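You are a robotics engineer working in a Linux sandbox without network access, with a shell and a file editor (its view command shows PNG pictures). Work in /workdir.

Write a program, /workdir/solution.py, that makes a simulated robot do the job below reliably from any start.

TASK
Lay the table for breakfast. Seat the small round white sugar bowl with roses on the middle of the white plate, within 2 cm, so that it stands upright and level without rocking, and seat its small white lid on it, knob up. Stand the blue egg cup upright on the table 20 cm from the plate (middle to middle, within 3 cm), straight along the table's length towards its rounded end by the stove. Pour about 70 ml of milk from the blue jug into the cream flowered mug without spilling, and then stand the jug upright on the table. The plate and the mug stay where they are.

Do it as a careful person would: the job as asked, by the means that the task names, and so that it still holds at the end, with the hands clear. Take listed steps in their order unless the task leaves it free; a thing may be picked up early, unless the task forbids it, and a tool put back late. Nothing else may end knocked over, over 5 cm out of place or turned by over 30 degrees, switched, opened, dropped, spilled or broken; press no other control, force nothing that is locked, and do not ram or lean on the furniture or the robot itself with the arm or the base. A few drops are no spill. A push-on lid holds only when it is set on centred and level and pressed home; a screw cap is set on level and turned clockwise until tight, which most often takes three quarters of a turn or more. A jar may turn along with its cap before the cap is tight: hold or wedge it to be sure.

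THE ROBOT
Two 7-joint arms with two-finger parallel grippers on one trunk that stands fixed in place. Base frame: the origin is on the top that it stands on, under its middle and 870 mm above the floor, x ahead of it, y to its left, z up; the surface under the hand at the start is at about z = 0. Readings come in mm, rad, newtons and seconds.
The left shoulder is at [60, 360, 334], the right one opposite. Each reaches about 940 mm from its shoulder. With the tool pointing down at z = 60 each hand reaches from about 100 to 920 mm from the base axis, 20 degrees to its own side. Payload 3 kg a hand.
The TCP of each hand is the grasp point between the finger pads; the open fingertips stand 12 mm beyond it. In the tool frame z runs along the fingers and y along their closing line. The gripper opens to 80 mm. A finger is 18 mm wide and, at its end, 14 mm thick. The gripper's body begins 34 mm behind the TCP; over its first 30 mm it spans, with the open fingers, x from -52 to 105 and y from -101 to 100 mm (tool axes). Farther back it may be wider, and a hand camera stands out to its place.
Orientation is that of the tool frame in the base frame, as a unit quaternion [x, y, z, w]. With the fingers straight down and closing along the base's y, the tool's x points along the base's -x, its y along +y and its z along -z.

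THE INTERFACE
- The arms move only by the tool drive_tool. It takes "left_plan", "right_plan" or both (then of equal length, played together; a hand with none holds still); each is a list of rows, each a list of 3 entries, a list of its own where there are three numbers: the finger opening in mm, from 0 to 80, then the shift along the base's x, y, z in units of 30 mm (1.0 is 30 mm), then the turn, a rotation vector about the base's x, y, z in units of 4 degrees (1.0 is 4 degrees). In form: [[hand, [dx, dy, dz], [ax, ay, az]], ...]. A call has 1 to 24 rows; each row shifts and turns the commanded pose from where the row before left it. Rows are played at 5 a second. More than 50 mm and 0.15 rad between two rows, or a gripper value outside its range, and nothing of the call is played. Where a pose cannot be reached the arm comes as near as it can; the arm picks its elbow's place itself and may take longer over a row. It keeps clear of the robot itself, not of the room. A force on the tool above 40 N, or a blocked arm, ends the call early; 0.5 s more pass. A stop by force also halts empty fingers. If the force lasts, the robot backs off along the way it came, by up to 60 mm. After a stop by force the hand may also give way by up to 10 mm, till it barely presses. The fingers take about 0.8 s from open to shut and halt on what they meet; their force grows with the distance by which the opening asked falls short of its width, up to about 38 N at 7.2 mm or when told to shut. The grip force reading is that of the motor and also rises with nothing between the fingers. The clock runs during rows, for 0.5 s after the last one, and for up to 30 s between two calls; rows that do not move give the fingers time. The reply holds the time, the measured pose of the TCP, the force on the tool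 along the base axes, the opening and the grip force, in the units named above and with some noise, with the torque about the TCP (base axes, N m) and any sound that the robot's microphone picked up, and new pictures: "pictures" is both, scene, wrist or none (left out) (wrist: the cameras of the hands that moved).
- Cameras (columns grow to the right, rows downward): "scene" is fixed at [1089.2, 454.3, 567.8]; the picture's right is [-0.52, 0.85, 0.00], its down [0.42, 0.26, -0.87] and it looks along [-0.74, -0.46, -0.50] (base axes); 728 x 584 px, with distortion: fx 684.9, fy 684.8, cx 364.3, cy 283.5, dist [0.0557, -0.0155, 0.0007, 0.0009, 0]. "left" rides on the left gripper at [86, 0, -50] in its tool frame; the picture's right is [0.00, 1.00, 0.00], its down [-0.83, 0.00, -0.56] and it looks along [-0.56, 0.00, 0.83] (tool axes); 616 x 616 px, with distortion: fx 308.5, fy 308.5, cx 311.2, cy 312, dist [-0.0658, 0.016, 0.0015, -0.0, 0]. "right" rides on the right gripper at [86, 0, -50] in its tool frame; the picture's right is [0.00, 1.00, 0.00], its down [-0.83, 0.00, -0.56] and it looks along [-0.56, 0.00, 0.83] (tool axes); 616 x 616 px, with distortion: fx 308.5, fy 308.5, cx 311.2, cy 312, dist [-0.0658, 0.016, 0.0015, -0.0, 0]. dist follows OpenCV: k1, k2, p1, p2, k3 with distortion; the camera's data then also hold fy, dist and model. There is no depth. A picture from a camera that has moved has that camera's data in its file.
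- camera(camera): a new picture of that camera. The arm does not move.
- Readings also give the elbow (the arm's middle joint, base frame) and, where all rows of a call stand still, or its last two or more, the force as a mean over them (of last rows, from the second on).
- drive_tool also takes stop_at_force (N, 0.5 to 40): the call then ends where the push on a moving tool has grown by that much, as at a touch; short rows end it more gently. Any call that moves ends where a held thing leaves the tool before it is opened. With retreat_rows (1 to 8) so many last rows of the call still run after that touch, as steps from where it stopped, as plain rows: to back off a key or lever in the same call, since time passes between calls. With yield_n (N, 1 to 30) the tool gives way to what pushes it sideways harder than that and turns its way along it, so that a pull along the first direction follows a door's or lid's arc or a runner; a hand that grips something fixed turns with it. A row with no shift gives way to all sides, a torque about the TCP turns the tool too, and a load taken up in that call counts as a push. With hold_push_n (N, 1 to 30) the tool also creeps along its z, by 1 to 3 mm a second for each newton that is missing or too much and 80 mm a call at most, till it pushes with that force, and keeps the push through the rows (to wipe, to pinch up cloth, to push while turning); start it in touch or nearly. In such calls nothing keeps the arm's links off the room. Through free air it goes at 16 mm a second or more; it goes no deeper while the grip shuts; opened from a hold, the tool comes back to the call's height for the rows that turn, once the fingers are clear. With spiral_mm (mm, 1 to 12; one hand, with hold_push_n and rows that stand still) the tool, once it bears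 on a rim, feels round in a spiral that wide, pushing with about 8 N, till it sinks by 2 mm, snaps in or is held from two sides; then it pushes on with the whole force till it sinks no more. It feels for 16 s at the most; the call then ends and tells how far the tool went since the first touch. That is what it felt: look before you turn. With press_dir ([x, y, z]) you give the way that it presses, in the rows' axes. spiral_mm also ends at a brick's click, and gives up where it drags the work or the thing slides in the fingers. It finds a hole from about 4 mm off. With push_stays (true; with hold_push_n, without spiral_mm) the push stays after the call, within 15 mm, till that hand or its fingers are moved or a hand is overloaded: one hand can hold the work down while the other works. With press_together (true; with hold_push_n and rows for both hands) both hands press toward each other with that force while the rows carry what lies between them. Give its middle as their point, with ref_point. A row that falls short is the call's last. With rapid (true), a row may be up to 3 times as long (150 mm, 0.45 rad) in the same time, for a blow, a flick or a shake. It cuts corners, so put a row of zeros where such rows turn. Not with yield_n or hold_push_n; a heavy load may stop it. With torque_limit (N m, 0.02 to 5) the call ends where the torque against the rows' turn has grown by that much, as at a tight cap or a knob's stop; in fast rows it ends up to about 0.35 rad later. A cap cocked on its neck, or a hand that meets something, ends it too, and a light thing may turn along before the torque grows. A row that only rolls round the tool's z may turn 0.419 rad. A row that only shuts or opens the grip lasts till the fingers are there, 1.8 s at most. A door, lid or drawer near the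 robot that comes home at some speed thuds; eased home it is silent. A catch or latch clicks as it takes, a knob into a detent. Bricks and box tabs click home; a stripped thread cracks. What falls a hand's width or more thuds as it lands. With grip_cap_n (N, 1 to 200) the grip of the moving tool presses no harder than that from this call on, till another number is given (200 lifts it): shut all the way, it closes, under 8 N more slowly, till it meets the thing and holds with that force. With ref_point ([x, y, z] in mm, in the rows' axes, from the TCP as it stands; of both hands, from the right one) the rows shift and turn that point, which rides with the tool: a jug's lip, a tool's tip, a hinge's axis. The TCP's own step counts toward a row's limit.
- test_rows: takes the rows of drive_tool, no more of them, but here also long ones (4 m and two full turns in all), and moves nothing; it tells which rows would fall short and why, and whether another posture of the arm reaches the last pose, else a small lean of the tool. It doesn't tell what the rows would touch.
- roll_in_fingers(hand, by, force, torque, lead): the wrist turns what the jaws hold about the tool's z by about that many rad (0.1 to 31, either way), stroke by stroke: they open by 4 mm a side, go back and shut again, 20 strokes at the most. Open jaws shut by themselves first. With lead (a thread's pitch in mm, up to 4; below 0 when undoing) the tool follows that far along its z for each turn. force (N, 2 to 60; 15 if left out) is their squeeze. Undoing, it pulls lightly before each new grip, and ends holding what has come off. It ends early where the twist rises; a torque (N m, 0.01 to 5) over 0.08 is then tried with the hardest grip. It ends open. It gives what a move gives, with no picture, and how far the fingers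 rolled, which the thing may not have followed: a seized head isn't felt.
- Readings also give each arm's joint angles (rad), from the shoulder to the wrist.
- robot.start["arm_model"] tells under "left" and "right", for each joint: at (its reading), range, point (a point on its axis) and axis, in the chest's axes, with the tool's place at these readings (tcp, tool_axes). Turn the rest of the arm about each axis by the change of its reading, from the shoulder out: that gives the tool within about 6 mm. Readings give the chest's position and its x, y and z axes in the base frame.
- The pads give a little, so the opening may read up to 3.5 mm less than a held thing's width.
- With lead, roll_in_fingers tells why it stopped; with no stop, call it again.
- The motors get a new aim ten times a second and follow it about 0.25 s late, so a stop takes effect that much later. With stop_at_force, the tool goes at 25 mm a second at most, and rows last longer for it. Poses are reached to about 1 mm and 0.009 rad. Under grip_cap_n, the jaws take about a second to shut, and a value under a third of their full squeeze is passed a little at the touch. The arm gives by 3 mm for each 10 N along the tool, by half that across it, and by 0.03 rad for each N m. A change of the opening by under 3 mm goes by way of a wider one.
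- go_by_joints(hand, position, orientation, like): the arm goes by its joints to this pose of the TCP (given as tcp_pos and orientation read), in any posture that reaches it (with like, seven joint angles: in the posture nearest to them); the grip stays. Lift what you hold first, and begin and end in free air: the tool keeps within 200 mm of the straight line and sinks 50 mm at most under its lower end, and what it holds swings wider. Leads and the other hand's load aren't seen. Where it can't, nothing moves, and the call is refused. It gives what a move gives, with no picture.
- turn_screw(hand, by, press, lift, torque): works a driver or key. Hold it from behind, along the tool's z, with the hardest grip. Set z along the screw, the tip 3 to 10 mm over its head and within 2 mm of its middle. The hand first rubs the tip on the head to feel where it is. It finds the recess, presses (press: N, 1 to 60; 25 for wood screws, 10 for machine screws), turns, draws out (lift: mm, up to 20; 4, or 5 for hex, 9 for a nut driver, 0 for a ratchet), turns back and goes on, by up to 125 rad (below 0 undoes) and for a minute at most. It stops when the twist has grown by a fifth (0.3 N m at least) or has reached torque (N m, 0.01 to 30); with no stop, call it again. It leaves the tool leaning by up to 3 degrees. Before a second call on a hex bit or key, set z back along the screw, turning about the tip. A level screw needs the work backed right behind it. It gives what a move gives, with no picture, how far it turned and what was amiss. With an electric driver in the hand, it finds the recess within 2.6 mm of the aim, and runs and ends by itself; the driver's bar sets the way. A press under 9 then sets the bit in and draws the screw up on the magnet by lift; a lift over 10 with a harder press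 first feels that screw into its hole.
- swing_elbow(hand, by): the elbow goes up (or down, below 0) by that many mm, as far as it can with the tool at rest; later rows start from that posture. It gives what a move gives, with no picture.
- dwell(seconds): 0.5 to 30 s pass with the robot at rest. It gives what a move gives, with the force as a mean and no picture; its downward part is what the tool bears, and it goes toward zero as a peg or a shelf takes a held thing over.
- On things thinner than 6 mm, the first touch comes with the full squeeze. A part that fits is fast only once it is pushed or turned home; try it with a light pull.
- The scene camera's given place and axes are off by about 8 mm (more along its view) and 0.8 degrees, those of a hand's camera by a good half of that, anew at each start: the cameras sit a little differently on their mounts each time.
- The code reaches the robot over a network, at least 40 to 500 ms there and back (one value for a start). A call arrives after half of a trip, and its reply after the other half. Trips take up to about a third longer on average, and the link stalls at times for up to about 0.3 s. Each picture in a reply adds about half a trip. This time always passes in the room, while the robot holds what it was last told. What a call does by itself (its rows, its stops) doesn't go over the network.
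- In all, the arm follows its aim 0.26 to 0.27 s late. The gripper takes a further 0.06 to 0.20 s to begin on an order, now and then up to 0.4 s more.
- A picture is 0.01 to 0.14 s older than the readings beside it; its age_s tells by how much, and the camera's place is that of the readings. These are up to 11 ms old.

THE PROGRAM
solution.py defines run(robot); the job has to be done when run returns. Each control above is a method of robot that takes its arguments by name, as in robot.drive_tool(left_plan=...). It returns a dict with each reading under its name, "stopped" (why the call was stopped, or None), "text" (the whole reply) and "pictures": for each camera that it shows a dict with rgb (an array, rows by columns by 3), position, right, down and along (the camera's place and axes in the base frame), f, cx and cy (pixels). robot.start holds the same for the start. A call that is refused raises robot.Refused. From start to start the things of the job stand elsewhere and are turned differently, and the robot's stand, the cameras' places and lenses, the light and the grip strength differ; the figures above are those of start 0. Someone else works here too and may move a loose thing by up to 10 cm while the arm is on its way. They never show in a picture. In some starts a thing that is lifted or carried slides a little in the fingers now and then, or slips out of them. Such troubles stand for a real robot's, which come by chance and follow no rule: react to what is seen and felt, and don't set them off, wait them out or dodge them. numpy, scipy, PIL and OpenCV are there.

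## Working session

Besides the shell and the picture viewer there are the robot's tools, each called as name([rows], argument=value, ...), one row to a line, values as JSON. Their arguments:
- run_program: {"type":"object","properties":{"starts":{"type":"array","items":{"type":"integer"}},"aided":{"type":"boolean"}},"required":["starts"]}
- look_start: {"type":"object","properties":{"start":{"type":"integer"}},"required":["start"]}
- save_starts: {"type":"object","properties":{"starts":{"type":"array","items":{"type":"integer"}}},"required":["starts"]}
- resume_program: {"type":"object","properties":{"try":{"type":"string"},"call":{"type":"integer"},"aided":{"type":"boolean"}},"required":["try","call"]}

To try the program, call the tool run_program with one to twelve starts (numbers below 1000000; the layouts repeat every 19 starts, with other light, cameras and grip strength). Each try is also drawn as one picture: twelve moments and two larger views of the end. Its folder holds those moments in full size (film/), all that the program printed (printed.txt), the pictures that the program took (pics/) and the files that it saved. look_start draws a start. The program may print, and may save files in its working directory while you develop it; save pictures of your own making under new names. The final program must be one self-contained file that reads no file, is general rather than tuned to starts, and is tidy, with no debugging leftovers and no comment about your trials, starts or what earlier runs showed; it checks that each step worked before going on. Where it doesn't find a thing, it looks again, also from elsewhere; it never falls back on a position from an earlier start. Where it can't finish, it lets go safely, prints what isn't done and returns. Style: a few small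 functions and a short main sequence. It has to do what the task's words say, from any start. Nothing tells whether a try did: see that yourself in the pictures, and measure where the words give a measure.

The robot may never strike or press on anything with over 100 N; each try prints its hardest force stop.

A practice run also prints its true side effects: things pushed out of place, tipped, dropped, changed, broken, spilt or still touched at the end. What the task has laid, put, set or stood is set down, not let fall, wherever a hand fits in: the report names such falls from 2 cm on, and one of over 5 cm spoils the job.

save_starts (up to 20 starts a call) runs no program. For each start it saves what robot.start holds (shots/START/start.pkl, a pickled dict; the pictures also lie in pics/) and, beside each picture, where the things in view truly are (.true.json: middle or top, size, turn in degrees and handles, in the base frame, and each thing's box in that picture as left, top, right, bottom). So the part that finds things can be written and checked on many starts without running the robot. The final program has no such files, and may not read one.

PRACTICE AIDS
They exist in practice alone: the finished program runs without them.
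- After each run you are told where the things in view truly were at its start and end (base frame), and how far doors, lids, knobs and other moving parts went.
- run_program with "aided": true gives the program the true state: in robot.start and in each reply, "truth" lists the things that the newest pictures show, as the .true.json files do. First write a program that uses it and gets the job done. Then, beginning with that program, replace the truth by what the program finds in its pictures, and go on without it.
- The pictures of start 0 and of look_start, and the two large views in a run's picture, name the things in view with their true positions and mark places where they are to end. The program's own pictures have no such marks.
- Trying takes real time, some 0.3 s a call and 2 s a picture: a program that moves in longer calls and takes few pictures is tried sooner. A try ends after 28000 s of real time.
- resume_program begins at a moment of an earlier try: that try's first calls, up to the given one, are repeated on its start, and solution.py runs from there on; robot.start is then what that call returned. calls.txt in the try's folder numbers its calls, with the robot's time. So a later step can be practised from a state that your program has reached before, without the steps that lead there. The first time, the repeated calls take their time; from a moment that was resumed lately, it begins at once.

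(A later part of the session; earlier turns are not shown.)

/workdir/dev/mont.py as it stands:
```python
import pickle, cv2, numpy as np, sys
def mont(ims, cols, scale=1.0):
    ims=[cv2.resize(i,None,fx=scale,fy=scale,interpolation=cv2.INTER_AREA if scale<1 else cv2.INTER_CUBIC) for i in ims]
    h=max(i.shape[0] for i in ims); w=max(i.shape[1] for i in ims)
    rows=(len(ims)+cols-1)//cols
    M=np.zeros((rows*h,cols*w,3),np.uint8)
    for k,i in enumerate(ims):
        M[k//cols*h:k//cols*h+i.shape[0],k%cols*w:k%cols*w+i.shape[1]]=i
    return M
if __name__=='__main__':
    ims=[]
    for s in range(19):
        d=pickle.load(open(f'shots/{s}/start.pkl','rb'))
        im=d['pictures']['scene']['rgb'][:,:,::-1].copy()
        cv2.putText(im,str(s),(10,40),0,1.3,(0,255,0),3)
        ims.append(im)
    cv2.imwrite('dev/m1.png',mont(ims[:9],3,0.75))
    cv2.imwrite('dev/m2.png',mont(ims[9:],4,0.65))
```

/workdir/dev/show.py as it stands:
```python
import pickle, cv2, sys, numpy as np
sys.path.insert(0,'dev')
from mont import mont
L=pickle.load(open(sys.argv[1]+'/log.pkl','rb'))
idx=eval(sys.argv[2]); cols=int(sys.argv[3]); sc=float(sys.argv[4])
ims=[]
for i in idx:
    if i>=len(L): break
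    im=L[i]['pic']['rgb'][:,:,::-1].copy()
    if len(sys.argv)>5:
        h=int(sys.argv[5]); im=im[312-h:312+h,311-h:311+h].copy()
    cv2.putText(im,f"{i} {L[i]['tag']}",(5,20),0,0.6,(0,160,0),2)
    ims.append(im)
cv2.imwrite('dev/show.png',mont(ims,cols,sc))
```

```bash
cd /workdir; head -24 runs/005_start0/printed.txt | cut -c1-200; python3 dev/show.py runs/005_start0 "[0,1,2,3,4,6]" 6 0.5
```

```text
left t 2.6 err [-1.9 -0.  -0.8] 0.3 F [0.2, -0.6, -0.2] w 80.1 0.1
left t 6.0 err [ 2.2 -0.7  2.3] 0.47 F [0.9, 1.1, -0.8] w 80.1 0.0
left t 7.6 err [-0.5  1.  -0.5] 0.29 F [0.3, -0.2, -0.3] w 80.1 0.1
   TRUE jug [314.0, 202.0, 50.0] -175.0 0 [0.0, 100.0] {}
tare [-0.12, -0.01, -0.06]
left t 22.3 err [ 0.1 -0.6 -1.1] 0.29 F [-0.5, 1.1, -0.6] w 80.1 0.0
   TRUE jug [314.0, 202.0, 50.0] -175.0 0 [0.0, 100.0] {}
left fingers 0 -> 61.4 37.7 [0.1, 0.0, 0.9] None
   TRUE jug [314.0, 202.0, 50.0] -176.0 0 [0.0, 100.0] {}
left t 28.4 err [ 0.1 -0.5 -0.5] 0.17 F [-0.7, 0.6, -4.0] w 61.4 37.9
   TRUE jug [314.0, 202.0, 95.0] -176.0 0 [45.0, 145.0] {}
full [0.01, 0.0, -3.56]
left t 52.4 err [-0.3  1.6  0.9] 0.12 F [-0.9, -0.4, -3.3] w 61.4 38.1
left t 56.7 err [-0.3 -2.3 -1.1] 0.16 F [-0.4, -0.8, -2.9] w 61.4 38.0
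right t 61.5 err [ -6.6 -39.9   6.9] 4.88 F [-0.1, -0.3, -0.7] w 80.3 0.1
full [0.03, -0.04, -3.62]
left t 85.4 err [ 0.3  0.1 -0.3] 0.16 F [0.2, -0.4, -4.0] w 61.4 36.7
left t 88.0 err [-3.   0.7  3.1] 4.37 F [-1.6, -0.4, -2.4] w 61.3 36.9
   TRUE jug [446.0, 348.0, 97.0] -176.0 14 [34.0, 160.0] {}
left t 91.5 err [-6.2  0.6 -4.2] 6.09 F [-0.3, -0.1, -3.4] w 61.3 36.2
tilt 33 [0.0, -0.04, -3.63]
left t 103.3 err [-10.1   0.2  -8.6] 8.29 F [-0.8, 0.0, -3.7] w 61.3 36.6
tilt 36 [0.08, -0.05, -3.56]
   TRUE jug [439.0, 347.0, 81.0] -176.0 14 [18.0, 144.0] {}
```

View /workdir/dev/show.png

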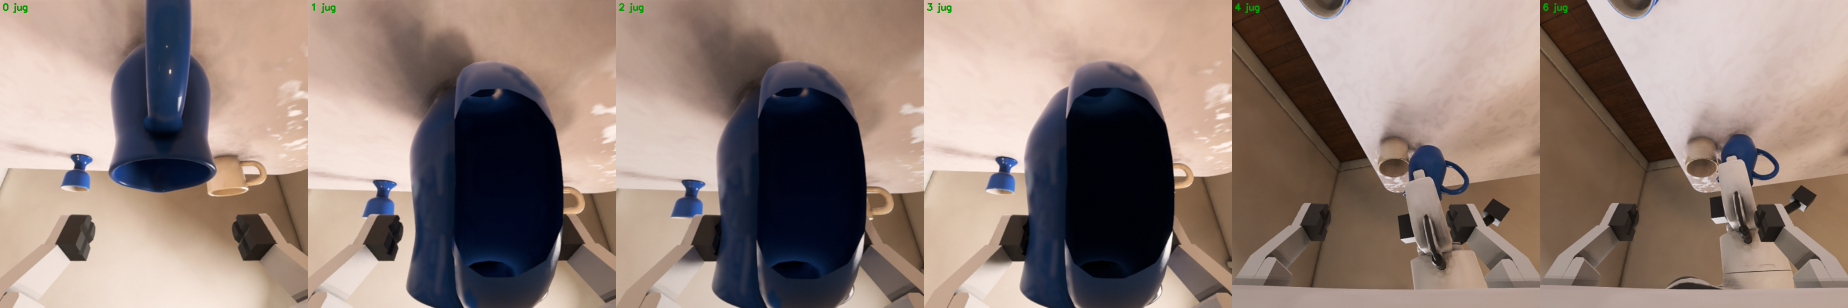

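```bash
cd /workdir
cat > dev/base.py <<'E'
import numpy as np, pickle
from scipy.spatial.transform import Rotation as Rot
DOWN = Rot.from_quat([0, 1, 0, 0]); Z = np.array([0, 0, 1.])
def aim(yaw, lean=0.0):
    return Rot.from_euler('z', yaw, degrees=True) * Rot.from_euler('y', lean, degrees=True) * DOWN
def wrap(a, m=360): return (a + m / 2) % m - m / 2
def U(a): return np.array([np.cos(np.radians(a)), np.sin(np.radians(a)), 0])
class Bot:
    def __init__(s, robot):
        s.r = robot; s.now = robot.start; s.grip = {'left': 80., 'right': 80.}; s.log = []; s.yaw = {'left': 0., 'right': 0.}
    def pose(s, h):
        return np.array(s.now[h + '_tcp_pos'], float), Rot.from_quat(s.now[h + '_orientation'])
    def move(s, h, p, yaw=None, lean=0., grip=None, step=40., turn=7., still=0, strict=True, quiet=False, **kw):
        p0, R0 = s.pose(h); y0, l0, _ = (R0 * DOWN.inv()).as_euler('ZYX', degrees=True); y0 = s.yaw[h] + wrap(y0 - s.yaw[h])
        yaw = s.yaw[h] if yaw is None else yaw; p = np.array(p, float)
        if grip is not None: s.grip[h] = grip
        n = int(max(1, np.ceil(max(np.linalg.norm(p - p0) / step, np.hypot(yaw - y0, lean - l0) / turn))))
        wt = np.ones(n + 2); wt[0] = wt[-1] = .5; ks = np.cumsum(wt) / wt.sum()
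        P = [p0] + [p0 + k * (p - p0) for k in ks]; R = [R0] + [aim(y0 + k * (yaw - y0), l0 + k * (lean - l0)) for k in ks]
        rows = [[s.grip[h], list((P[i + 1] - P[i]) / 30), list((R[i + 1] * R[i].inv()).as_rotvec(degrees=True) / 4)] for i in range(len(ks))] + [[s.grip[h], [0, 0, 0], [0, 0, 0]]] * still
        for i in range(0, len(rows), 24):
            s.now = s.r.drive_tool(**{h + '_plan': rows[i:i + 24]}, **kw)
            if s.now['stopped']:
                print('STOPPED', s.now['stopped'][:90]); break
        q, Q = s.pose(h); e = np.degrees((Q * R[-1].inv()).magnitude()); s.yaw[h] = yaw
        if not quiet: print(h, 't', s.now['time'], 'err', np.round(q - p, 1), round(e, 2), 'F', s.now[h + '_contact_force'], 'w', s.now[h + '_width'], s.now[h + '_joint angles'])
        if 'stop_at_force' not in kw and (e > 2 or np.linalg.norm(q - p) > 6):
            print(s.now['text'][:300])
            if strict: s.save(); raise SystemExit
        return s.now
    def jump(s, h, p, yaw, lean=0.):
        sg = 1 if h == 'right' else -1; R = aim(yaw, lean)
        w = np.array(p) - R.apply([0, 0, 210]) - [60, -360 * sg, 334]; az = np.degrees(np.arctan2(w[1], w[0]))
        j7 = wrap(sg * (az - yaw) + 45) - 45
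        s.now = s.r.go_by_joints(hand=h, position=list(map(float, p)), orientation=list(R.as_quat()), like=[np.radians(sg * az), 0, 0, 2.1, 0, 1.2, np.radians(j7)])
        s.yaw[h] = az - sg * j7
        print(h, 'jump t', s.now['time'], np.round(s.pose(h)[0] - p, 1), s.now[h + '_joint angles'], s.now['stopped'])
    def fingers(s, h, g, n=1, **kw):
        s.grip[h] = g
        s.now = s.r.drive_tool(**{h + '_plan': [[g, [0, 0, 0], [0, 0, 0]]] * n}, **kw)
        print(h, 'fingers', g, '->', s.now[h + '_width'], s.now[h + '_grasp_force'], s.now[h + '_contact_force'], s.now['stopped'])
    def snap(s, h, tag='', cam=None):
        r = s.r.camera(camera=cam or h)
        pic = r['pictures'][cam or h]
        s.log.append(dict(tag=tag, cam=cam or h, pic=pic, tcp=s.now[h + '_tcp_pos'], quat=s.now[h + '_orientation'], truth=r.get('truth'), width=s.now[h + '_width']))
        return r
    def weigh(s, h, t):
        s.now = s.r.dwell(seconds=t); return s.now[h + '_mean force']
    def tr(s, k, h, cam=None):
        r = s.snap(h, k, cam); t = things(r)[k][2]; print('   TRUE', k, t['centre'], t['yaw'], t['tilt'], {a: t[a] for a in t if a not in ('centre', 'yaw', 'tilt', 'foot_top_z', 'size', 'name', 'handles')}); return things(r)
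    def save(s):
        pickle.dump(s.log, open('log.pkl', 'wb'))
def things(reply):
    T = {}
    for t in reply['truth']:
        k = {'rose sugar bowl': 'bowl', 'sugar bowl lid': 'lid', 'egg cup': 'cup', 'milk jug': 'jug', 'flowered mug': 'mug', 'side plate': 'plate', 'work table': 'table'}.get(t['name'], t['name'])
        T[k] = (np.array(t.get('centre', t.get('top')), float), t['yaw'], t)
    return T
E
cat > dev/e3.py <<'E'
def run(robot):
    b = Bot(robot); T = things(robot.start); h = 'left'
    p, yaw, _ = T['jug']; sp = wrap(yaw + 180); j = p * [1, 1, 0] + 16.5 * U(sp)
    m = T['mug'][0] * [1, 1, 0] - 19.5 * U(T['mug'][1])
    LEAN = 30
    b.jump('right', [330, -500, 420], 0)
    b.jump(h, j + 230 * Z, sp + 180, LEAN); Y = b.yaw[h]
    b.move(h, j + 135 * Z, Y, LEAN); b.tr('jug', h)
    print('tare', b.weigh(h, 10))
    b.move(h, j + 85 * Z, Y, LEAN, stop_at_force=5); b.tr('jug', h)
    b.fingers(h, 0, grip_cap_n=200)
    b.move(h, j + 130 * Z, Y, LEAN, step=10)
    def at(tilt, height):
        Q = Rot.from_euler('z', sp, degrees=True) * Rot.from_euler('y', tilt, degrees=True)
        lip = m - 8 * U(sp) + height * Z
        return lip + Q.apply([-41, 0, -15]), Y, LEAN - tilt
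    b.move(h, at(0, 190)[0] * [0, 0, 1] + j, Y, LEAN, step=15)
    b.move(h, *at(0, 190), step=15); b.tr('jug', h)
    print('full', b.weigh(h, 20))
    b.move(h, *at(15, 160), step=10, turn=3)
    b.move(h, *at(30, 120), step=10, turn=3); b.tr('jug', h)
    for t in range(36, 90, 3):
        b.move(h, *at(t, max(88, 120 - (t - 30) * 1.5)), step=10, turn=2, quiet=True)
        f = b.weigh(h, 8); print('tilt', t, f, b.now[h + '_ft_torque'], b.now.get('sound'))
        if t == 36: f0 = f[2]
        if f[2] - f0 > .1 or t % 12 == 0: b.tr('jug', h)
        if f[2] - f0 > .62: break
    b.tr('mug', h, 'scene')
    b.move(h, *at(30, 120), step=10, turn=4)
    b.move(h, *at(0, 190), step=15)
    print('after', b.weigh(h, 20)); b.tr('jug', h)
    b.move(h, j + 175 * Z, Y, LEAN, step=15); b.move(h, j + 100 * Z, Y, LEAN, step=15); b.move(h, j + 75 * Z, Y, LEAN, stop_at_force=4)
    b.fingers(h, 80); b.move(h, j + 230 * Z, Y, LEAN, step=15); b.tr('jug', h)
    b.jump(h, m + [40, 0, 200], 0, 30); b.tr('mug', h)
    b.save()
E
cat dev/base.py dev/e3.py > solution.py
```

```text
(no output)
```

run_program(starts=[0], aided=true)

```text
start 0: the program ran to its end; ended at 62 s after 15 calls; force stops 0; side effects: milk jug is still touched; picture: runs/006_start0/film.png
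truly, at the start (base frame, mm): rose sugar bowl middle [330.0, -481.0, 39.0], turned 155.0 degrees; side plate top [332.0, -149.0, 6.0], turned -180.0 degrees; sugar bowl lid middle [364.0, -340.0, 21.0], turned 121.0 degrees; egg cup middle [530.0, 69.0, 31.0], turned 0.0 degrees; work table top [250.0, -40.0, 0.0], turned -180.0 degrees; milk jug middle [314.0, 202.0, 50.0], turned -175.0 degrees; flowered mug middle [514.0, 369.0, 32.0], turned 129.0 degrees; side plate middle [332.0, -149.0, 10.0], turned -180.0 degrees
truly, at the end (base frame, mm): rose sugar bowl middle [330.0, -481.0, 39.0], turned 155.0 degrees; side plate top [332.0, -149.0, 6.0], turned -180.0 degrees; sugar bowl lid middle [364.0, -340.0, 21.0], turned 121.0 degrees; egg cup middle [530.0, 69.0, 31.0], turned 0.0 degrees; work table top [250.0, -40.0, 0.0], turned -180.0 degrees; milk jug middle [441.0, 346.0, 105.0], turned -175.0 degrees; flowered mug middle [514.0, 369.0, 32.0], turned 129.0 degrees
right jump t 1.4 [-0.5 -0.1 -0.1] [-0.461, -0.829, -0.016, 2.564, -0.009, 1.403, -0.469] None
left jump t 6.2 [-0.1  0.6  0.3] [-0.473, -0.693, 0.944, 2.714, -2.513, -0.473, 0.052] None
left t 8.3 err [-0.5 -1.9  0.1] 0.32 F [0.2, -0.6, -0.3] w 80.1 [-0.656, -0.431, 1.234, 2.796, -2.395, -0.101, -0.007]
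   TRUE jug [314.0, 202.0, 50.0] -175.0 0 {}
tare [-0.12, -0.01, -0.06]
left t 23.1 err [ 0.9  1.8 -0.1] 0.21 F [0.2, -0.4, 0.1] w 80.1 [-1.094, -0.23, 1.662, 2.812, -2.337, 0.143, -0.117]
   TRUE jug [314.0, 202.0, 50.0] -175.0 0 {}
left fingers 0 -> 61.2 37.9 [-0.2, -0.1, 1.2] None
left t 28.4 err [-0.4 -0.9  0.5] 0.11 F [-0.6, -1.0, -2.8] w 61.2 [-0.682, -0.414, 1.26, 2.796, -2.395, -0.087, -0.012]
left t 30.5 err [-0.1  1.  -0.7] 0.16 F [-1.6, 0.6, -3.9] w 61.2 [-0.539, -0.557, 1.072, 2.777, -2.429, -0.269, 0.002]
left t 34.7 err [-0.5  0.   0.5] 0.16 F [0.3, -0.2, -1.8] w 61.2 [-1.426, -0.073, 1.283, 2.548, -2.354, -0.127, -0.796]
   TRUE jug [459.0, 348.0, 140.0] -175.0 0 {}
full [0.04, 0.0, -3.59]
left t 59.1 err [ 0.4  0.8 -0.8] 0.18 F [0.3, -0.1, -3.5] w 61.2 [-2.025, -0.487, 1.812, 2.389, -2.136, -0.571, -0.883]
left t 61.7 err [-3.4 -0.6  2.4] 4.82 F [-0.2, -0.7, -3.6] w 61.2 [-2.747, -0.38, 2.688, 2.161, -2.836, -0.572, -0.187]
time: 61.7
left_tcp_pos: [472.1, 348.8, 129.9]
left_orientation: [0.998, 0.044, 0.042, 0.001]
left_contact_force: [-0.2, -0.7, -3.6]
left_ft_torque: [0.05, -0.08, 0.03]
left_width: 61.2
left_grasp_force: 37.8
left_joint angles: [-2.747, -0.38, 2.688, 2.161, -2.836, -0.572, -0.187]
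left_elbow: [245.5
```

```bash
cd /workdir; cat > dev/kin.py <<'E'
import numpy as np
from scipy.spatial.transform import Rotation as Rot
class Kin:
    def __init__(s, start, h):
        m = start['arm_model'][h]; c = np.array(start['chest position'])
        s.at = np.array(m['at']); s.lo, s.hi = np.array(m['range']).T
        s.pt = np.array(m['point']) + c; s.ax = np.array(m['axis']); s.ax /= np.linalg.norm(s.ax, axis=1)[:, None]
        s.tcp = np.array(m['tcp']) + c; s.R0 = np.array(m['tool_axes']).T
        s.K = np.array([np.cross(np.eye(3), a) for a in s.ax]); s.K2 = s.K @ s.K
    def fk(s, q):
        R, t = np.eye(3), np.zeros(3); P = []; A = []
        d = q - s.at; Q = np.eye(3) + np.sin(d)[:, None, None] * s.K + (1 - np.cos(d))[:, None, None] * s.K2
        for i in range(7):
            P.append(R @ s.pt[i] + t); A.append(R @ s.ax[i])
            R = R @ Q[i]; t = P[-1] - R @ s.pt[i]
        return R @ s.tcp + t, R @ s.R0, np.array(P), np.array(A)
    def ik(s, p, R, q, it=60):
        q = np.array(q, float); mid, half = (s.lo + s.hi) / 2, (s.hi - s.lo) / 2
        for k in range(it):
            x, Q, P, A = s.fk(q)
            e = np.r_[(p - x) / 300, Rot.from_matrix(R @ Q.T).as_rotvec()]
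            J = np.r_[np.cross(A, x - P).T / 300, A.T]
            Ji = J.T @ np.linalg.inv(J @ J.T + 1e-3 * np.eye(6))
            u = (q - mid) / half
            dq = Ji @ e + (np.eye(7) - Ji @ J) @ (-0.5 * u ** 5 - .1 * q * [0, 0, 1, 0, 1, 0, 0]) * (k < it - 5)
            q = np.clip(q + dq * min(1, .3 / (abs(dq).max() + 1e-9)), s.lo, s.hi)
        return q, np.linalg.norm(e), min((q - s.lo).min(), (s.hi - q).min())
E
cat > dev/t3.py <<'E'
import sys; sys.path.insert(0,'dev')
from base import *; from kin import *
np.set_printoptions(suppress=True,precision=2,linewidth=200)
d=pickle.load(open('shots/0/start.pkl','rb')); K=Kin(d,'left')
print(K.fk(np.array([-2.747, -0.38, 2.688, 2.161, -2.836, -0.572, -0.187]))[0])
j=np.array([330.4,203.4,0]); m=np.array([526.3,353.8,0])
for z in (230,135,85):
    print(z,K.ik(j+z*Z,aim(185,30).as_matrix(),[.78,0,0,2.1,0,1.2,-2.27]))
for sp in range(-180,180,30):
  print(sp,end=' ')
  for tilt,hh in [(0,190),(30,120),(60,88),(85,88)]:
    Q=Rot.from_euler('z',sp,degrees=True)*Rot.from_euler('y',tilt,degrees=True)
    p=m-8*U(sp)+hh*Z+Q.apply([-41,0,-15])
    q,e,mg=K.ik(p,aim(sp+180,30-tilt).as_matrix(),[0,0,0,2.1,0,1.2,np.radians(wrap(sp+180+45)-45)])
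    print(f'| {e:.2f} {mg:.2f}',q if tilt in(0,85) else '',end=' ')
  print()
E
python3 dev/t3.py
```

```text
[471.68 349.45 130.14]
230 (array([ 0.58, -0.82, -0.04,  3.04, -0.77,  0.48, -1.86]), np.float64(0.299098777330996), np.float64(0.0))
135 (array([ 0.36, -0.26,  0.07,  2.99, -1.79,  0.24, -0.89]), np.float64(3.385400998052688e-09), np.float64(0.05135757006119723))
85 (array([ 0.45, -0.01,  0.03,  2.88, -2.15,  0.32, -0.47]), np.float64(4.002029565856492e-10), np.float64(0.15387666222803276))
-180 | 0.00 1.15 [ 0.01  0.41 -0.    1.89  0.01  1.37  0.01] | 0.00 0.70  | 0.00 0.25  | 0.63 0.00 [ 0.05  0.46 -0.03  2.81  0.01 -0.58  0.02] 
-150 | 0.00 1.07 [-0.15  0.36  0.05  1.97  0.2   1.3   0.32] | 0.00 0.67  | 0.00 0.06  | 0.00 0.05 [-1.47  1.14  1.37  2.68 -2.52  1.39  2.03] 
-120 | 0.00 0.88 [-0.26  0.25  0.07  2.15  0.41  1.13  0.6 ] | 0.00 0.61  | 0.00 0.46  | 0.53 0.00 [ 0.28  0.22 -0.1   2.49 -1.57  0.86  2.08] 
-90 | 0.00 0.64 [-0.27  0.1   0.03  2.39  0.67  0.9   0.85] | 0.00 0.53  | 0.00 0.57  | 0.00 0.47 [ 1.63  1.26 -1.27  2.39  0.44  0.76  1.58] 
-60 | 0.00 0.42 [-0.13 -0.05 -0.03  2.62  0.97  0.6   1.1 ] | 0.00 0.18  | 0.00 0.41  | 0.00 0.25 [ 1.46  1.31 -1.3   2.12  0.47  1.3   1.83] 
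-30 | 0.00 0.28 [ 1.22 -0.57 -1.66  2.76 -1.24  0.12 -2.98] | 0.03 0.00  | 0.00 0.35  | 0.00 0.45 [-0.37  0.63  0.55  1.89 -0.53  1.71 -3.19] 
0 | 0.00 0.09 [-0.61 -0.11  0.53  2.94 -0.36 -0.25 -2.83] | 0.00 0.36  | 0.00 0.60  | 0.00 0.68 [-0.39  0.64  0.44  1.83 -0.17  1.7  -2.96] 
30 | 0.00 0.30 [-0.14 -0.12  0.14  2.74 -1.35  0.24 -1.33] | 0.00 0.38  | 0.00 0.74  | 0.00 0.89 [-0.44  0.57  0.36  1.93  0.19  1.56 -2.76] 
60 | 0.00 0.43 [ 0.15 -0.04  0.05  2.61 -0.95  0.62 -1.09] | 0.00 0.45  | 0.00 0.67  | 0.00 0.91 [-0.52  0.46  0.33  2.12  0.56  1.32 -2.62] 
90 | 0.00 0.66 [ 0.32  0.11 -0.06  2.38 -0.65  0.91 -0.84] | 0.00 0.53  | 0.00 0.60  | 0.00 0.70 [-0.51  0.33  0.29  2.34  1.01  1.06 -2.57] 
120 | 0.00 0.90 [ 0.31  0.26 -0.09  2.14 -0.39  1.14 -0.59] | 0.00 0.62  | 0.00 0.56  | 0.00 0.54 [-0.31  0.22  0.16  2.5   1.6   0.84 -2.62] 
150 | 0.00 1.08 [ 0.18  0.37 -0.05  1.96 -0.18  1.31 -0.31] | 0.00 0.68  | 0.00 0.62  | 0.00 0.48 [ 0.1   0.18 -0.14  2.55  2.31  0.65 -2.75] 
```

```bash
cd /workdir; python3 - <<'E'
s=open('dev/e3.py').read()
s=s.replace("    LEAN = 30\n","    LEAN = 30; pd = 235\n")
s=s.replace("Rot.from_euler('z', sp, degrees=True)","Rot.from_euler('z', pd, degrees=True)").replace("m - 8 * U(sp)","m - 8 * U(pd)").replace("[-41, 0, -15]), Y, LEAN - tilt","[-41, 0, -15]), Y + wrap(pd - sp), LEAN - tilt")
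open('dev/e3.py','w').write(s)
E
cat dev/base.py dev/e3.py > solution.py
```

```text
(no output)
```

run_program(starts=[18], aided=true)

```text
start 18: the program ran to its end; ended at 58 s after 15 calls; force stops 0; side effects: milk jug is still touched; milk jug does not stay where it was left; picture: runs/007_start18/film.png
truly, at the start (base frame, mm): rose sugar bowl middle [289.0, -272.0, 39.0], turned 141.0 degrees; side plate top [328.0, -68.0, 6.0], turned 180.0 degrees; sugar bowl lid middle [447.0, -340.0, 21.0], turned 103.0 degrees; egg cup middle [485.0, 103.0, 31.0], turned 125.0 degrees; work table top [250.0, 10.0, 0.0], turned 180.0 degrees; milk jug middle [358.0, 431.0, 50.0], turned -34.0 degrees; flowered mug middle [287.0, 119.0, 32.0], turned 131.0 degrees; side plate middle [328.0, -68.0, 10.0], turned 180.0 degrees
truly, at the end (base frame, mm): rose sugar bowl middle [289.0, -272.0, 39.0], turned 141.0 degrees; side plate top [328.0, -68.0, 6.0], turned 180.0 degrees; sugar bowl lid middle [447.0, -340.0, 21.0], turned 103.0 degrees; egg cup middle [485.0, 103.0, 31.0], turned 125.0 degrees; work table top [250.0, 10.0, 0.0], turned 180.0 degrees; milk jug middle [349.0, 164.0, 106.0], turned 53.0 degrees; flowered mug middle [287.0, 119.0, 32.0], turned 131.0 degrees; side plate middle [328.0, -68.0, 10.0], turned 180.0 degrees
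right jump t 1.8 [-0.4 -0.2  0.1] [-0.461, -0.826, -0.014, 2.562, -0.01, 1.405, -0.466] None
left jump t 4.0 [-0.2  0.2  0. ] [0.511, -0.449, -0.6, 2.704, -0.534, 1.335, -0.312] None
left t 6.0 err [ 0.6 -0.6  0.5] 0.45 F [0.8, -0.3, 0.3] w 80.4 [0.534, -0.145, -0.667, 2.768, -0.517, 0.979, -0.3]
   TRUE jug [358.0, 431.0, 50.0] -34.0 0 {}
tare [-0.05, 0.0, -0.03]
left t 20.1 err [ 0.3  1.1 -1.1] 0.32 F [0.0, 0.4, -0.4] w 80.4 [0.534, 0.073, -0.661, 2.773, -0.433, 0.764, -0.353]
   TRUE jug [358.0, 431.0, 50.0] -34.0 0 {}
left fingers 0 -> 62.0 25.5 [-1.0, -0.5, 0.6] None
left t 24.7 err [-0.5 -0.1 -0.9] 0.26 F [0.0, 0.3, -3.3] w 62.0 [0.518, -0.122, -0.656, 2.773, -0.504, 0.949, -0.312]
left t 26.7 err [1.  0.2 1.5] 0.26 F [-0.6, -1.0, -3.3] w 62.0 [0.539, -0.297, -0.663, 2.747, -0.541, 1.141, -0.298]
left t 31.9 err [-1.  -0.9 -1.2] 0.5 F [-0.5, -0.7, -3.7] w 62.0 [0.848, -0.267, -0.36, 2.829, 0.658, 0.747, 0.932]
   TRUE jug [336.0, 158.0, 139.0] 55.0 2 {}
full [0.05, 0.0, -3.57]
left t 55.5 err [1.2 0.  0.9] 0.33 F [-0.4, -0.4, -3.7] w 61.6 [0.791, -0.251, -0.19, 2.88, 0.414, 0.545, 1.206]
left t 57.8 err [ 6.7  0.1 11.7] 1.25 F [9.2, 8.9, 27.4] w 63.1 [0.644, -0.185, 0.017, 2.901, -0.01, 0.408, 1.637]
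time: 57.8
left_tcp_pos: [335.7, 146.2, 139.2]
left_orientation: [-0.464, 0.886, -0.007, 0.008]
left_contact_force: [9.2, 8.9, 27.4]
left_ft_torque: [0.27, -0.29, -0.01]
left_width: 63.1
left_grasp_force: 25.6
left_joint angles: [0.644, -0.185, 0.017, 2.901, -0.01, 0.408, 1.637]
left_elbow: [77.1, 3
```

```bash
cd /workdir; ls runs/007_start18/film; python3 - <<'E'
import cv2,sys,glob,pickle
sys.path.insert(0,'dev')
from mont import mont
f=sorted(glob.glob('runs/007_start18/film/*'))
L=pickle.load(open('runs/007_start18/log.pkl','rb'))
cv2.imwrite('dev/show.png',mont([cv2.imread(x) for x in f[-2:]]+[l['pic']['rgb'][:,:,::-1] for l in L],3,.8))
E
```

```text
00_0s.png
01_6s.png
02_6s.png
03_17s.png
04_17s.png
05_23s.png
06_23s.png
07_32s.png
08_32s.png
09_53s.png
10_53s.png
11_58s.png
```

View /workdir/dev/show.png

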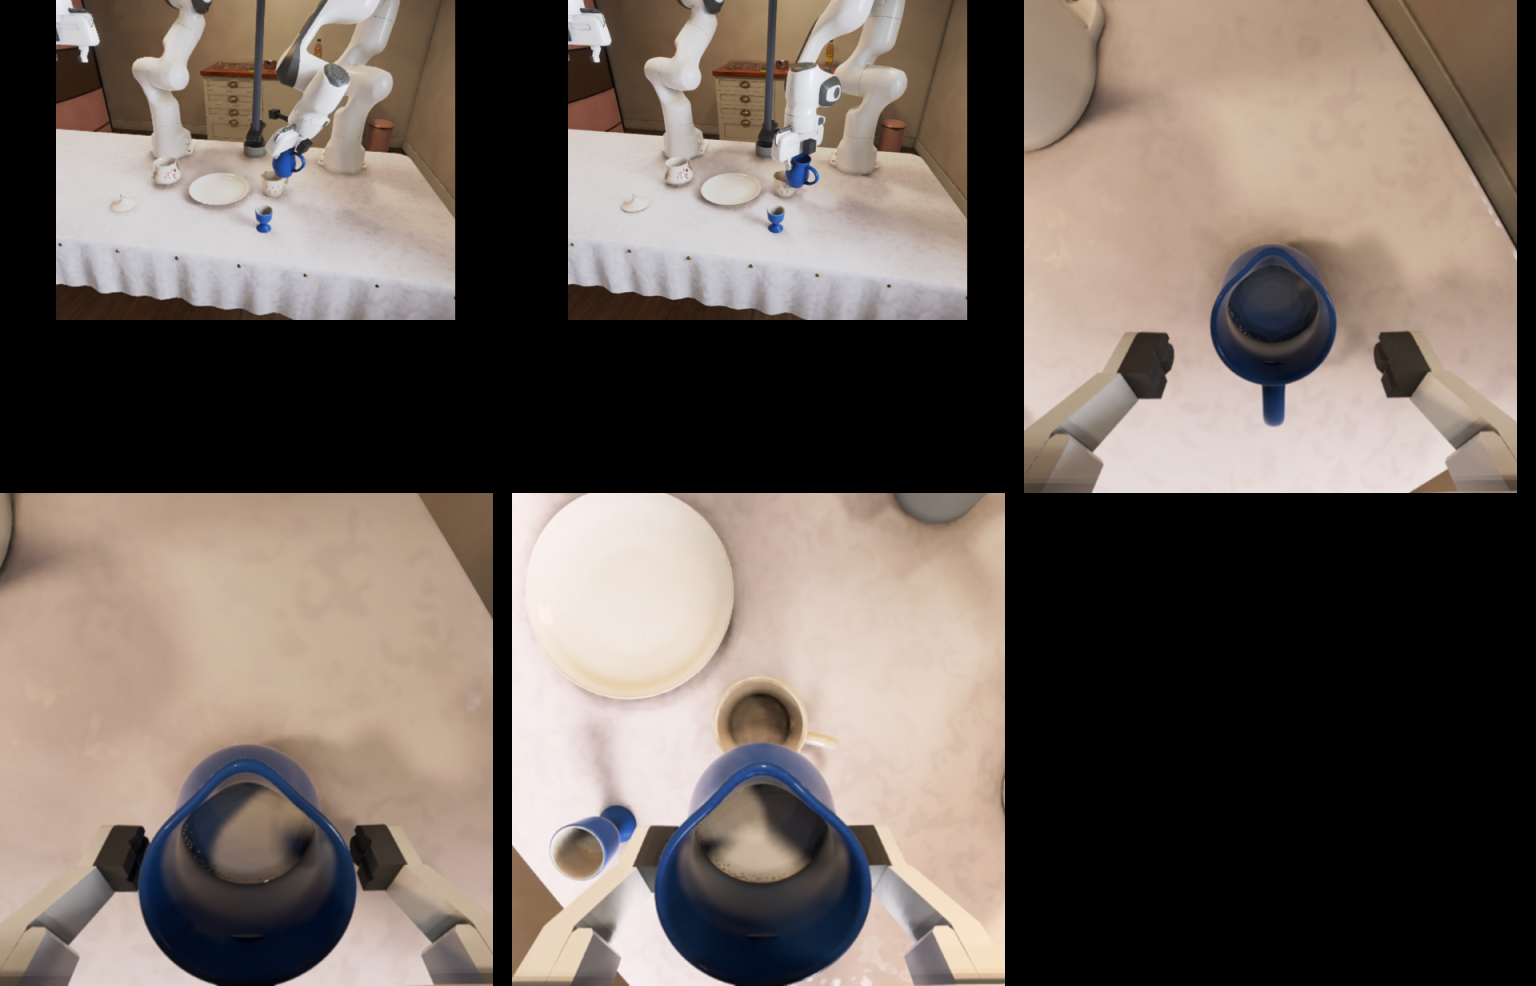

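```bash
cd /workdir
cat > dev/e4.py <<'E'
def run(robot):
    b = Bot(robot); T = things(robot.start); h = 'left'
    b.jump('right', [330, -500, 420], 0)
    for u, z, LEAN in [(-50, 80, 0), (-44, 78, 0), (-55, 77, 30), (-61, 72, 45), (0, 70, 0), (0, 94, 0)]:
        p, yaw, t = T['jug']; sp = wrap(yaw + 180); j = p * [1, 1, 0] + 16.5 * U(sp)
        if t['tilt'] > 3: break
        print('== grasp', u, z, LEAN)
        g = j + u * U(sp) + z * Z; Y = wrap(sp + 180)
        b.move(h, g + 100 * Z, Y, LEAN, grip=40 if u else 80, quiet=True)
        b.move(h, g + 35 * Z, Y, LEAN, quiet=True)
        b.move(h, g, Y, LEAN, stop_at_force=5, quiet=True)
        b.fingers(h, 0, grip_cap_n=200)
        b.move(h, g + 50 * Z, Y, LEAN, step=10, quiet=True); b.tr('jug', h)
        for tilt in (20, 40, 0):
            b.move(h, g + 70 * Z, Y, LEAN - tilt, step=10, turn=4, quiet=True, strict=False); print(tilt, end=''); T = b.tr('jug', h)
        t = T['jug'][2]; c = t['centre']; rel = np.array(c) - b.pose(h)[0]
        a = np.degrees(np.arctan2(rel @ U(sp), -rel[2]) - np.arctan2(-16.5 - u, z - 50)); print('   slipped by', round(-a, 1))
        L2 = LEAN - a if abs(a) > 4 else LEAN
        b.move(h, g + 25 * Z, Y, L2, step=10, quiet=True)
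        b.move(h, g - 8 * Z, Y, L2, stop_at_force=4, quiet=True)
        b.fingers(h, 40 if u else 80); b.move(h, g + 100 * Z, Y, L2, step=15, quiet=True); T = b.tr('jug', h)
    b.save()
E
cat dev/base.py dev/e4.py > solution.py
```

```text
(no output)
```

run_program(starts=[18], aided=true)

```text
start 18: the program ran to its end; ended at 54 s after 35 calls; force stops 0; side effects: milk jug tipped; spilled 62 ml or g; milk jug is still touched; something was spilt; picture: runs/008_start18/film.png
truly, at the start (base frame, mm): rose sugar bowl middle [289.0, -272.0, 39.0], turned 141.0 degrees; side plate top [328.0, -68.0, 6.0], turned 180.0 degrees; sugar bowl lid middle [447.0, -340.0, 21.0], turned 103.0 degrees; egg cup middle [485.0, 103.0, 31.0], turned 125.0 degrees; work table top [250.0, 10.0, 0.0], turned 180.0 degrees; milk jug middle [358.0, 431.0, 50.0], turned -34.0 degrees; flowered mug middle [287.0, 119.0, 32.0], turned 131.0 degrees; side plate middle [328.0, -68.0, 10.0], turned 180.0 degrees
truly, at the end (base frame, mm): rose sugar bowl middle [289.0, -272.0, 39.0], turned 141.0 degrees; side plate top [328.0, -68.0, 6.0], turned 180.0 degrees; sugar bowl lid middle [447.0, -340.0, 21.0], turned 103.0 degrees; egg cup middle [485.0, 103.0, 31.0], turned 125.0 degrees; work table top [250.0, 10.0, 0.0], turned 180.0 degrees; milk jug middle [399.0, 429.0, 135.0], turned -54.0 degrees; flowered mug middle [287.0, 119.0, 32.0], turned 131.0 degrees
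right jump t 2.0 [-0.5 -0.4  0. ] [-0.463, -0.826, -0.012, 2.56, -0.01, 1.407, -0.466] None
== grasp -50 80 0
left fingers 0 -> 12.7 26.0 [0.3, 0.1, 1.1] None
STOPPED stopped in row 7 (left hand): the held thing left the tool; the commanded pose is now the 
   TRUE jug [369.0, 424.0, 50.0] -34.0 0 {}
20   TRUE jug [369.0, 424.0, 50.0] -34.0 0 {}
time: 17.8
left_tcp_pos: [385.8, 411.8, 149.8]
left_orientation: [0.289, 0.941, -0.051, 0.171]
left_contact_force: [0.3, 0.2, -0.6]
left_ft_torque: [0.02, 0.02, 0.0]
left_width: 0.2
left_grasp_force: 20.4
left_joint angles: [0.632, -0.501, -1.243, 3.039, -0.813, 0.195, -0.405]
left_elbow: [3.9, 499.
40   TRUE jug [369.0, 424.0, 50.0] -34.0 0 {}
0   TRUE jug [369.0, 424.0, 50.0] -34.0 0 {}
   slipped by 36.5
STOPPED stopped in row 1 (left hand): the force on the tool changed by as much as was asked; the c
left fingers 40 -> 39.7 0.0 [1.8, -3.3, 10.8] None
   TRUE jug [370.0, 424.0, 50.0] -34.0 0 {}
== grasp -44 78 0
left fingers 0 -> 0.0 20.6 [1.0, 0.3, 0.0] None
   TRUE jug [390.0, 413.0, 84.0] -34.0 53 {}
20   TRUE jug [395.0, 404.0, 104.0] -35.0 65 {}
time: 42.9
left_tcp_pos: [392.2, 407.5, 147.8]
left_orientation: [0.287, 0.94, -0.057, 0.176]
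left_contact_force: [0.2, -0.3, -3.6]
left_ft_torque: [0.0, 0.02, 0.03]
left_width: 0.0
left_grasp_force: 20.6
left_joint angles: [0.712, -0.496, -1.314, 3.019, -0.838, 0.176, -0.375]
left_elbow: [13.1, 507
40   TRUE jug [396.0, 404.0, 104.0] -35.0 66 {}
0   TRUE jug [387.0, 412.0, 106.0] -34.0 52 {}
   slipped by 37.4
STOPPED stopped in row 2 (left hand): the force on the tool changed by as much as was asked; the c
left fingers 40 -> 39.9 0.0 [-1.0, 0.1, -1.5] None
   TRUE jug [404.0, 429.0, 135.0] -67.0 72 {}
```

```bash
cd /workdir; python3 - <<'E'
import cv2,sys,glob,pickle
sys.path.insert(0,'dev')
from mont import mont
L=pickle.load(open('runs/008_start18/log.pkl','rb'))
L2=pickle.load(open('runs/004_start0/log.pkl','rb'))
L3=pickle.load(open('runs/005_start0/log.pkl','rb'))
ims=[cv2.resize(l['pic']['rgb'][200:560,130:490,::-1],None,fx=1.5,fy=1.5,interpolation=cv2.INTER_CUBIC) for l in (L[0],L[5])]
g=lambda im:(255*(im/255.)**.55).astype('uint8')
ims.append(cv2.resize(g(L2[10]['pic']['rgb'][370:505,245:380,::-1]),None,fx=4,fy=4,interpolation=cv2.INTER_CUBIC))
ims.append(cv2.resize(g(L2[0]['pic']['rgb'][385:520,90:225,::-1]),None,fx=4,fy=4,interpolation=cv2.INTER_CUBIC))
ims.append(cv2.resize(L3[4]['pic']['rgb'][260:530,290:560,::-1],None,fx=2,fy=2,interpolation=cv2.INTER_CUBIC))
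d=pickle.load(open('shots/7/start.pkl','rb'))
ims.append(cv2.resize(d['pictures']['scene']['rgb'][40:220,230:410,::-1],None,fx=3,fy=3,interpolation=cv2.INTER_CUBIC))
cv2.imwrite('dev/show.png',mont(ims,3,1))
E
```

```text
(no output)
```

View /workdir/dev/show.png

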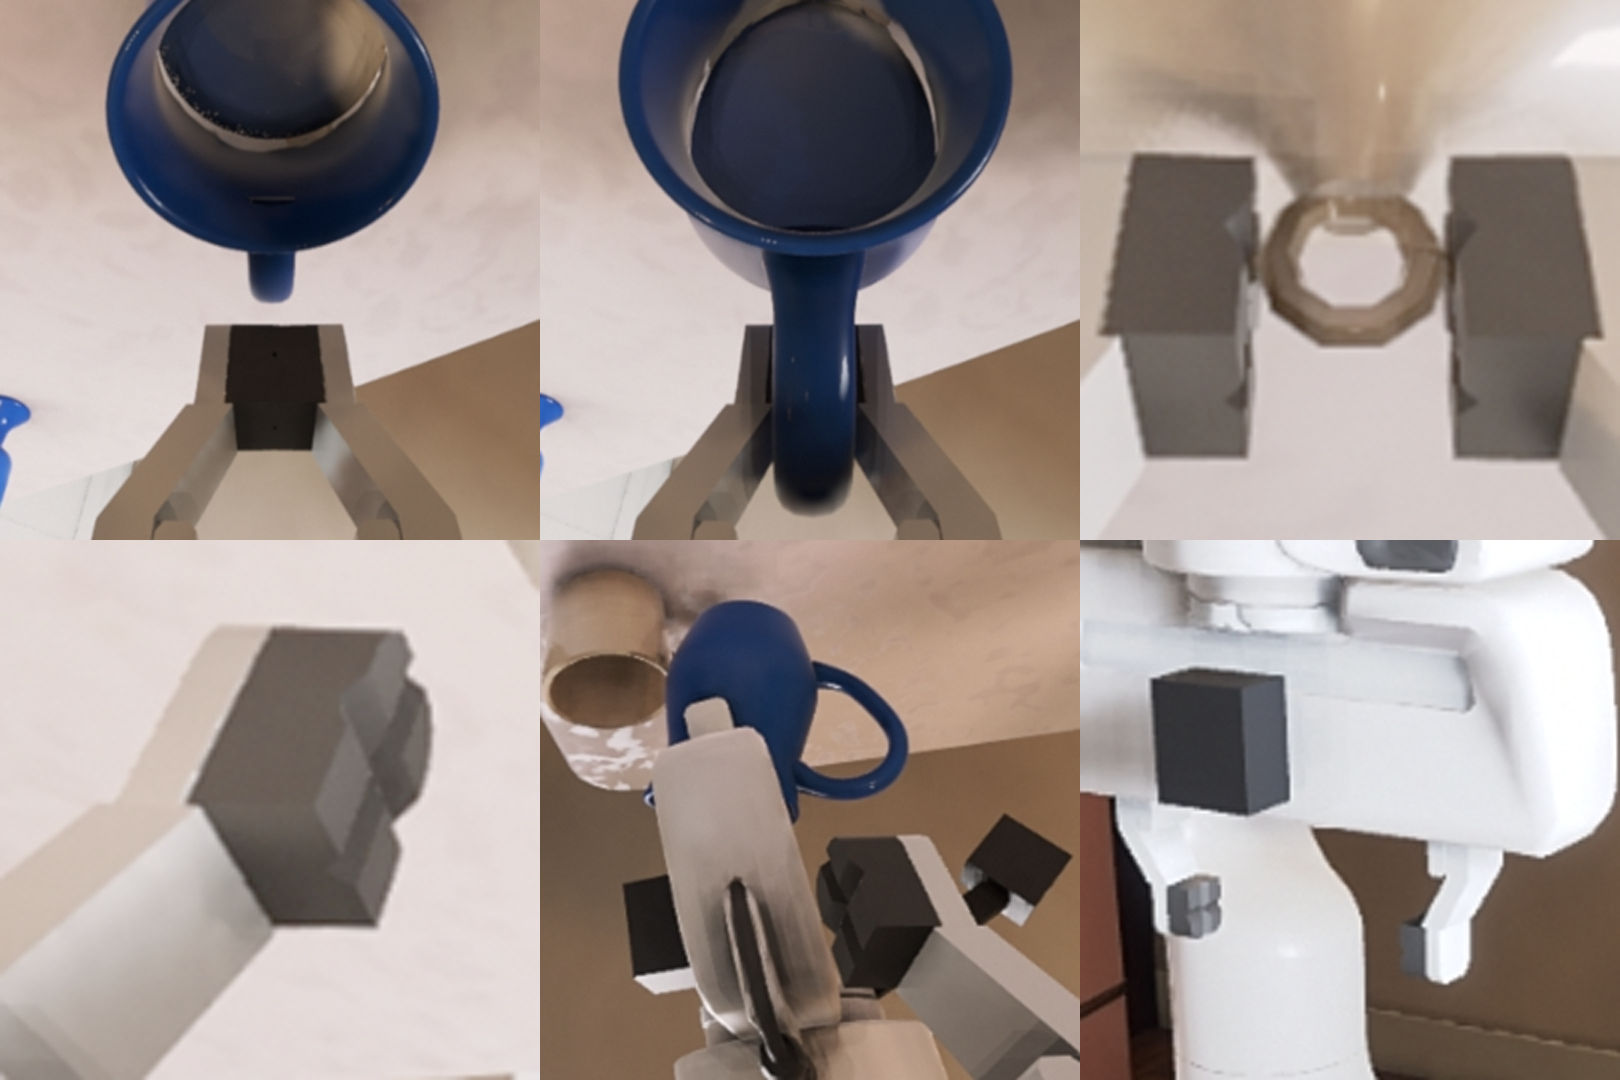

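```bash
cd /workdir
cat >> dev/base.py <<'E'
def jugtilt(b, h):
    t = things(b.snap(h, 'jug'))['jug'][2]; d = np.array(t['handles'][0]) - t['centre']
    s = np.degrees(np.arctan2(d[2], np.hypot(d[0], d[1])) - np.arctan2(14, 53))
    return float(np.sign(s) * t['tilt']), t
E
cat > dev/e4.py <<'E'
def run(robot):
    b = Bot(robot); T = things(robot.start); h = 'right'
    b.jump('left', [330, 500, 420], 0)
    b.move(h, [500, -324, 250], 145, quiet=True)
    for u, z, LEAN in [(0, 96, 0), (0, 90, 0), (0, 84, 0), (0, 78, 0), (0, 72, 0), (0, 67, 0), (0, 92, 30), (-5, 80, 20), (0, 90, 45)]:
        p, yaw, t = T['jug']; sp = wrap(yaw + 180); j = p * [1, 1, 0] + 16.5 * U(sp)
        if t['tilt'] > 3: break
        print('== grasp', u, z, LEAN)
        g = j + u * U(sp) + z * Z; Y = wrap(sp + 180)
        b.move(h, j + 130 * Z, Y, LEAN, grip=80, quiet=True)
        b.move(h, g, Y, LEAN, stop_at_force=5, quiet=True)
        b.fingers(h, 0, grip_cap_n=25)
        b.move(h, g + 30 * Z, Y, LEAN, step=10, quiet=True); out = [jugtilt(b, h)[0]]
        for tilt in (20, 40):
            b.move(h, g + 35 * Z, Y, LEAN - tilt, step=10, turn=4, quiet=True, strict=False); a, t = jugtilt(b, h); out.append(a)
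        print('   jug tilts at 0,20,40:', out, 'w', b.now[h + '_width'], b.now[h + '_ft_torque'])
        L2 = LEAN - 40 + a
        b.move(h, g + 20 * Z, Y, L2, step=10, quiet=True)
        b.move(h, g - 8 * Z, Y, L2, stop_at_force=4, quiet=True)
        b.fingers(h, 80); b.move(h, j + 130 * Z, Y, L2, step=15, quiet=True); T = things(b.snap(h))
    b.save()
E
cat dev/base.py dev/e4.py > solution.py
```

```text
(no output)
```

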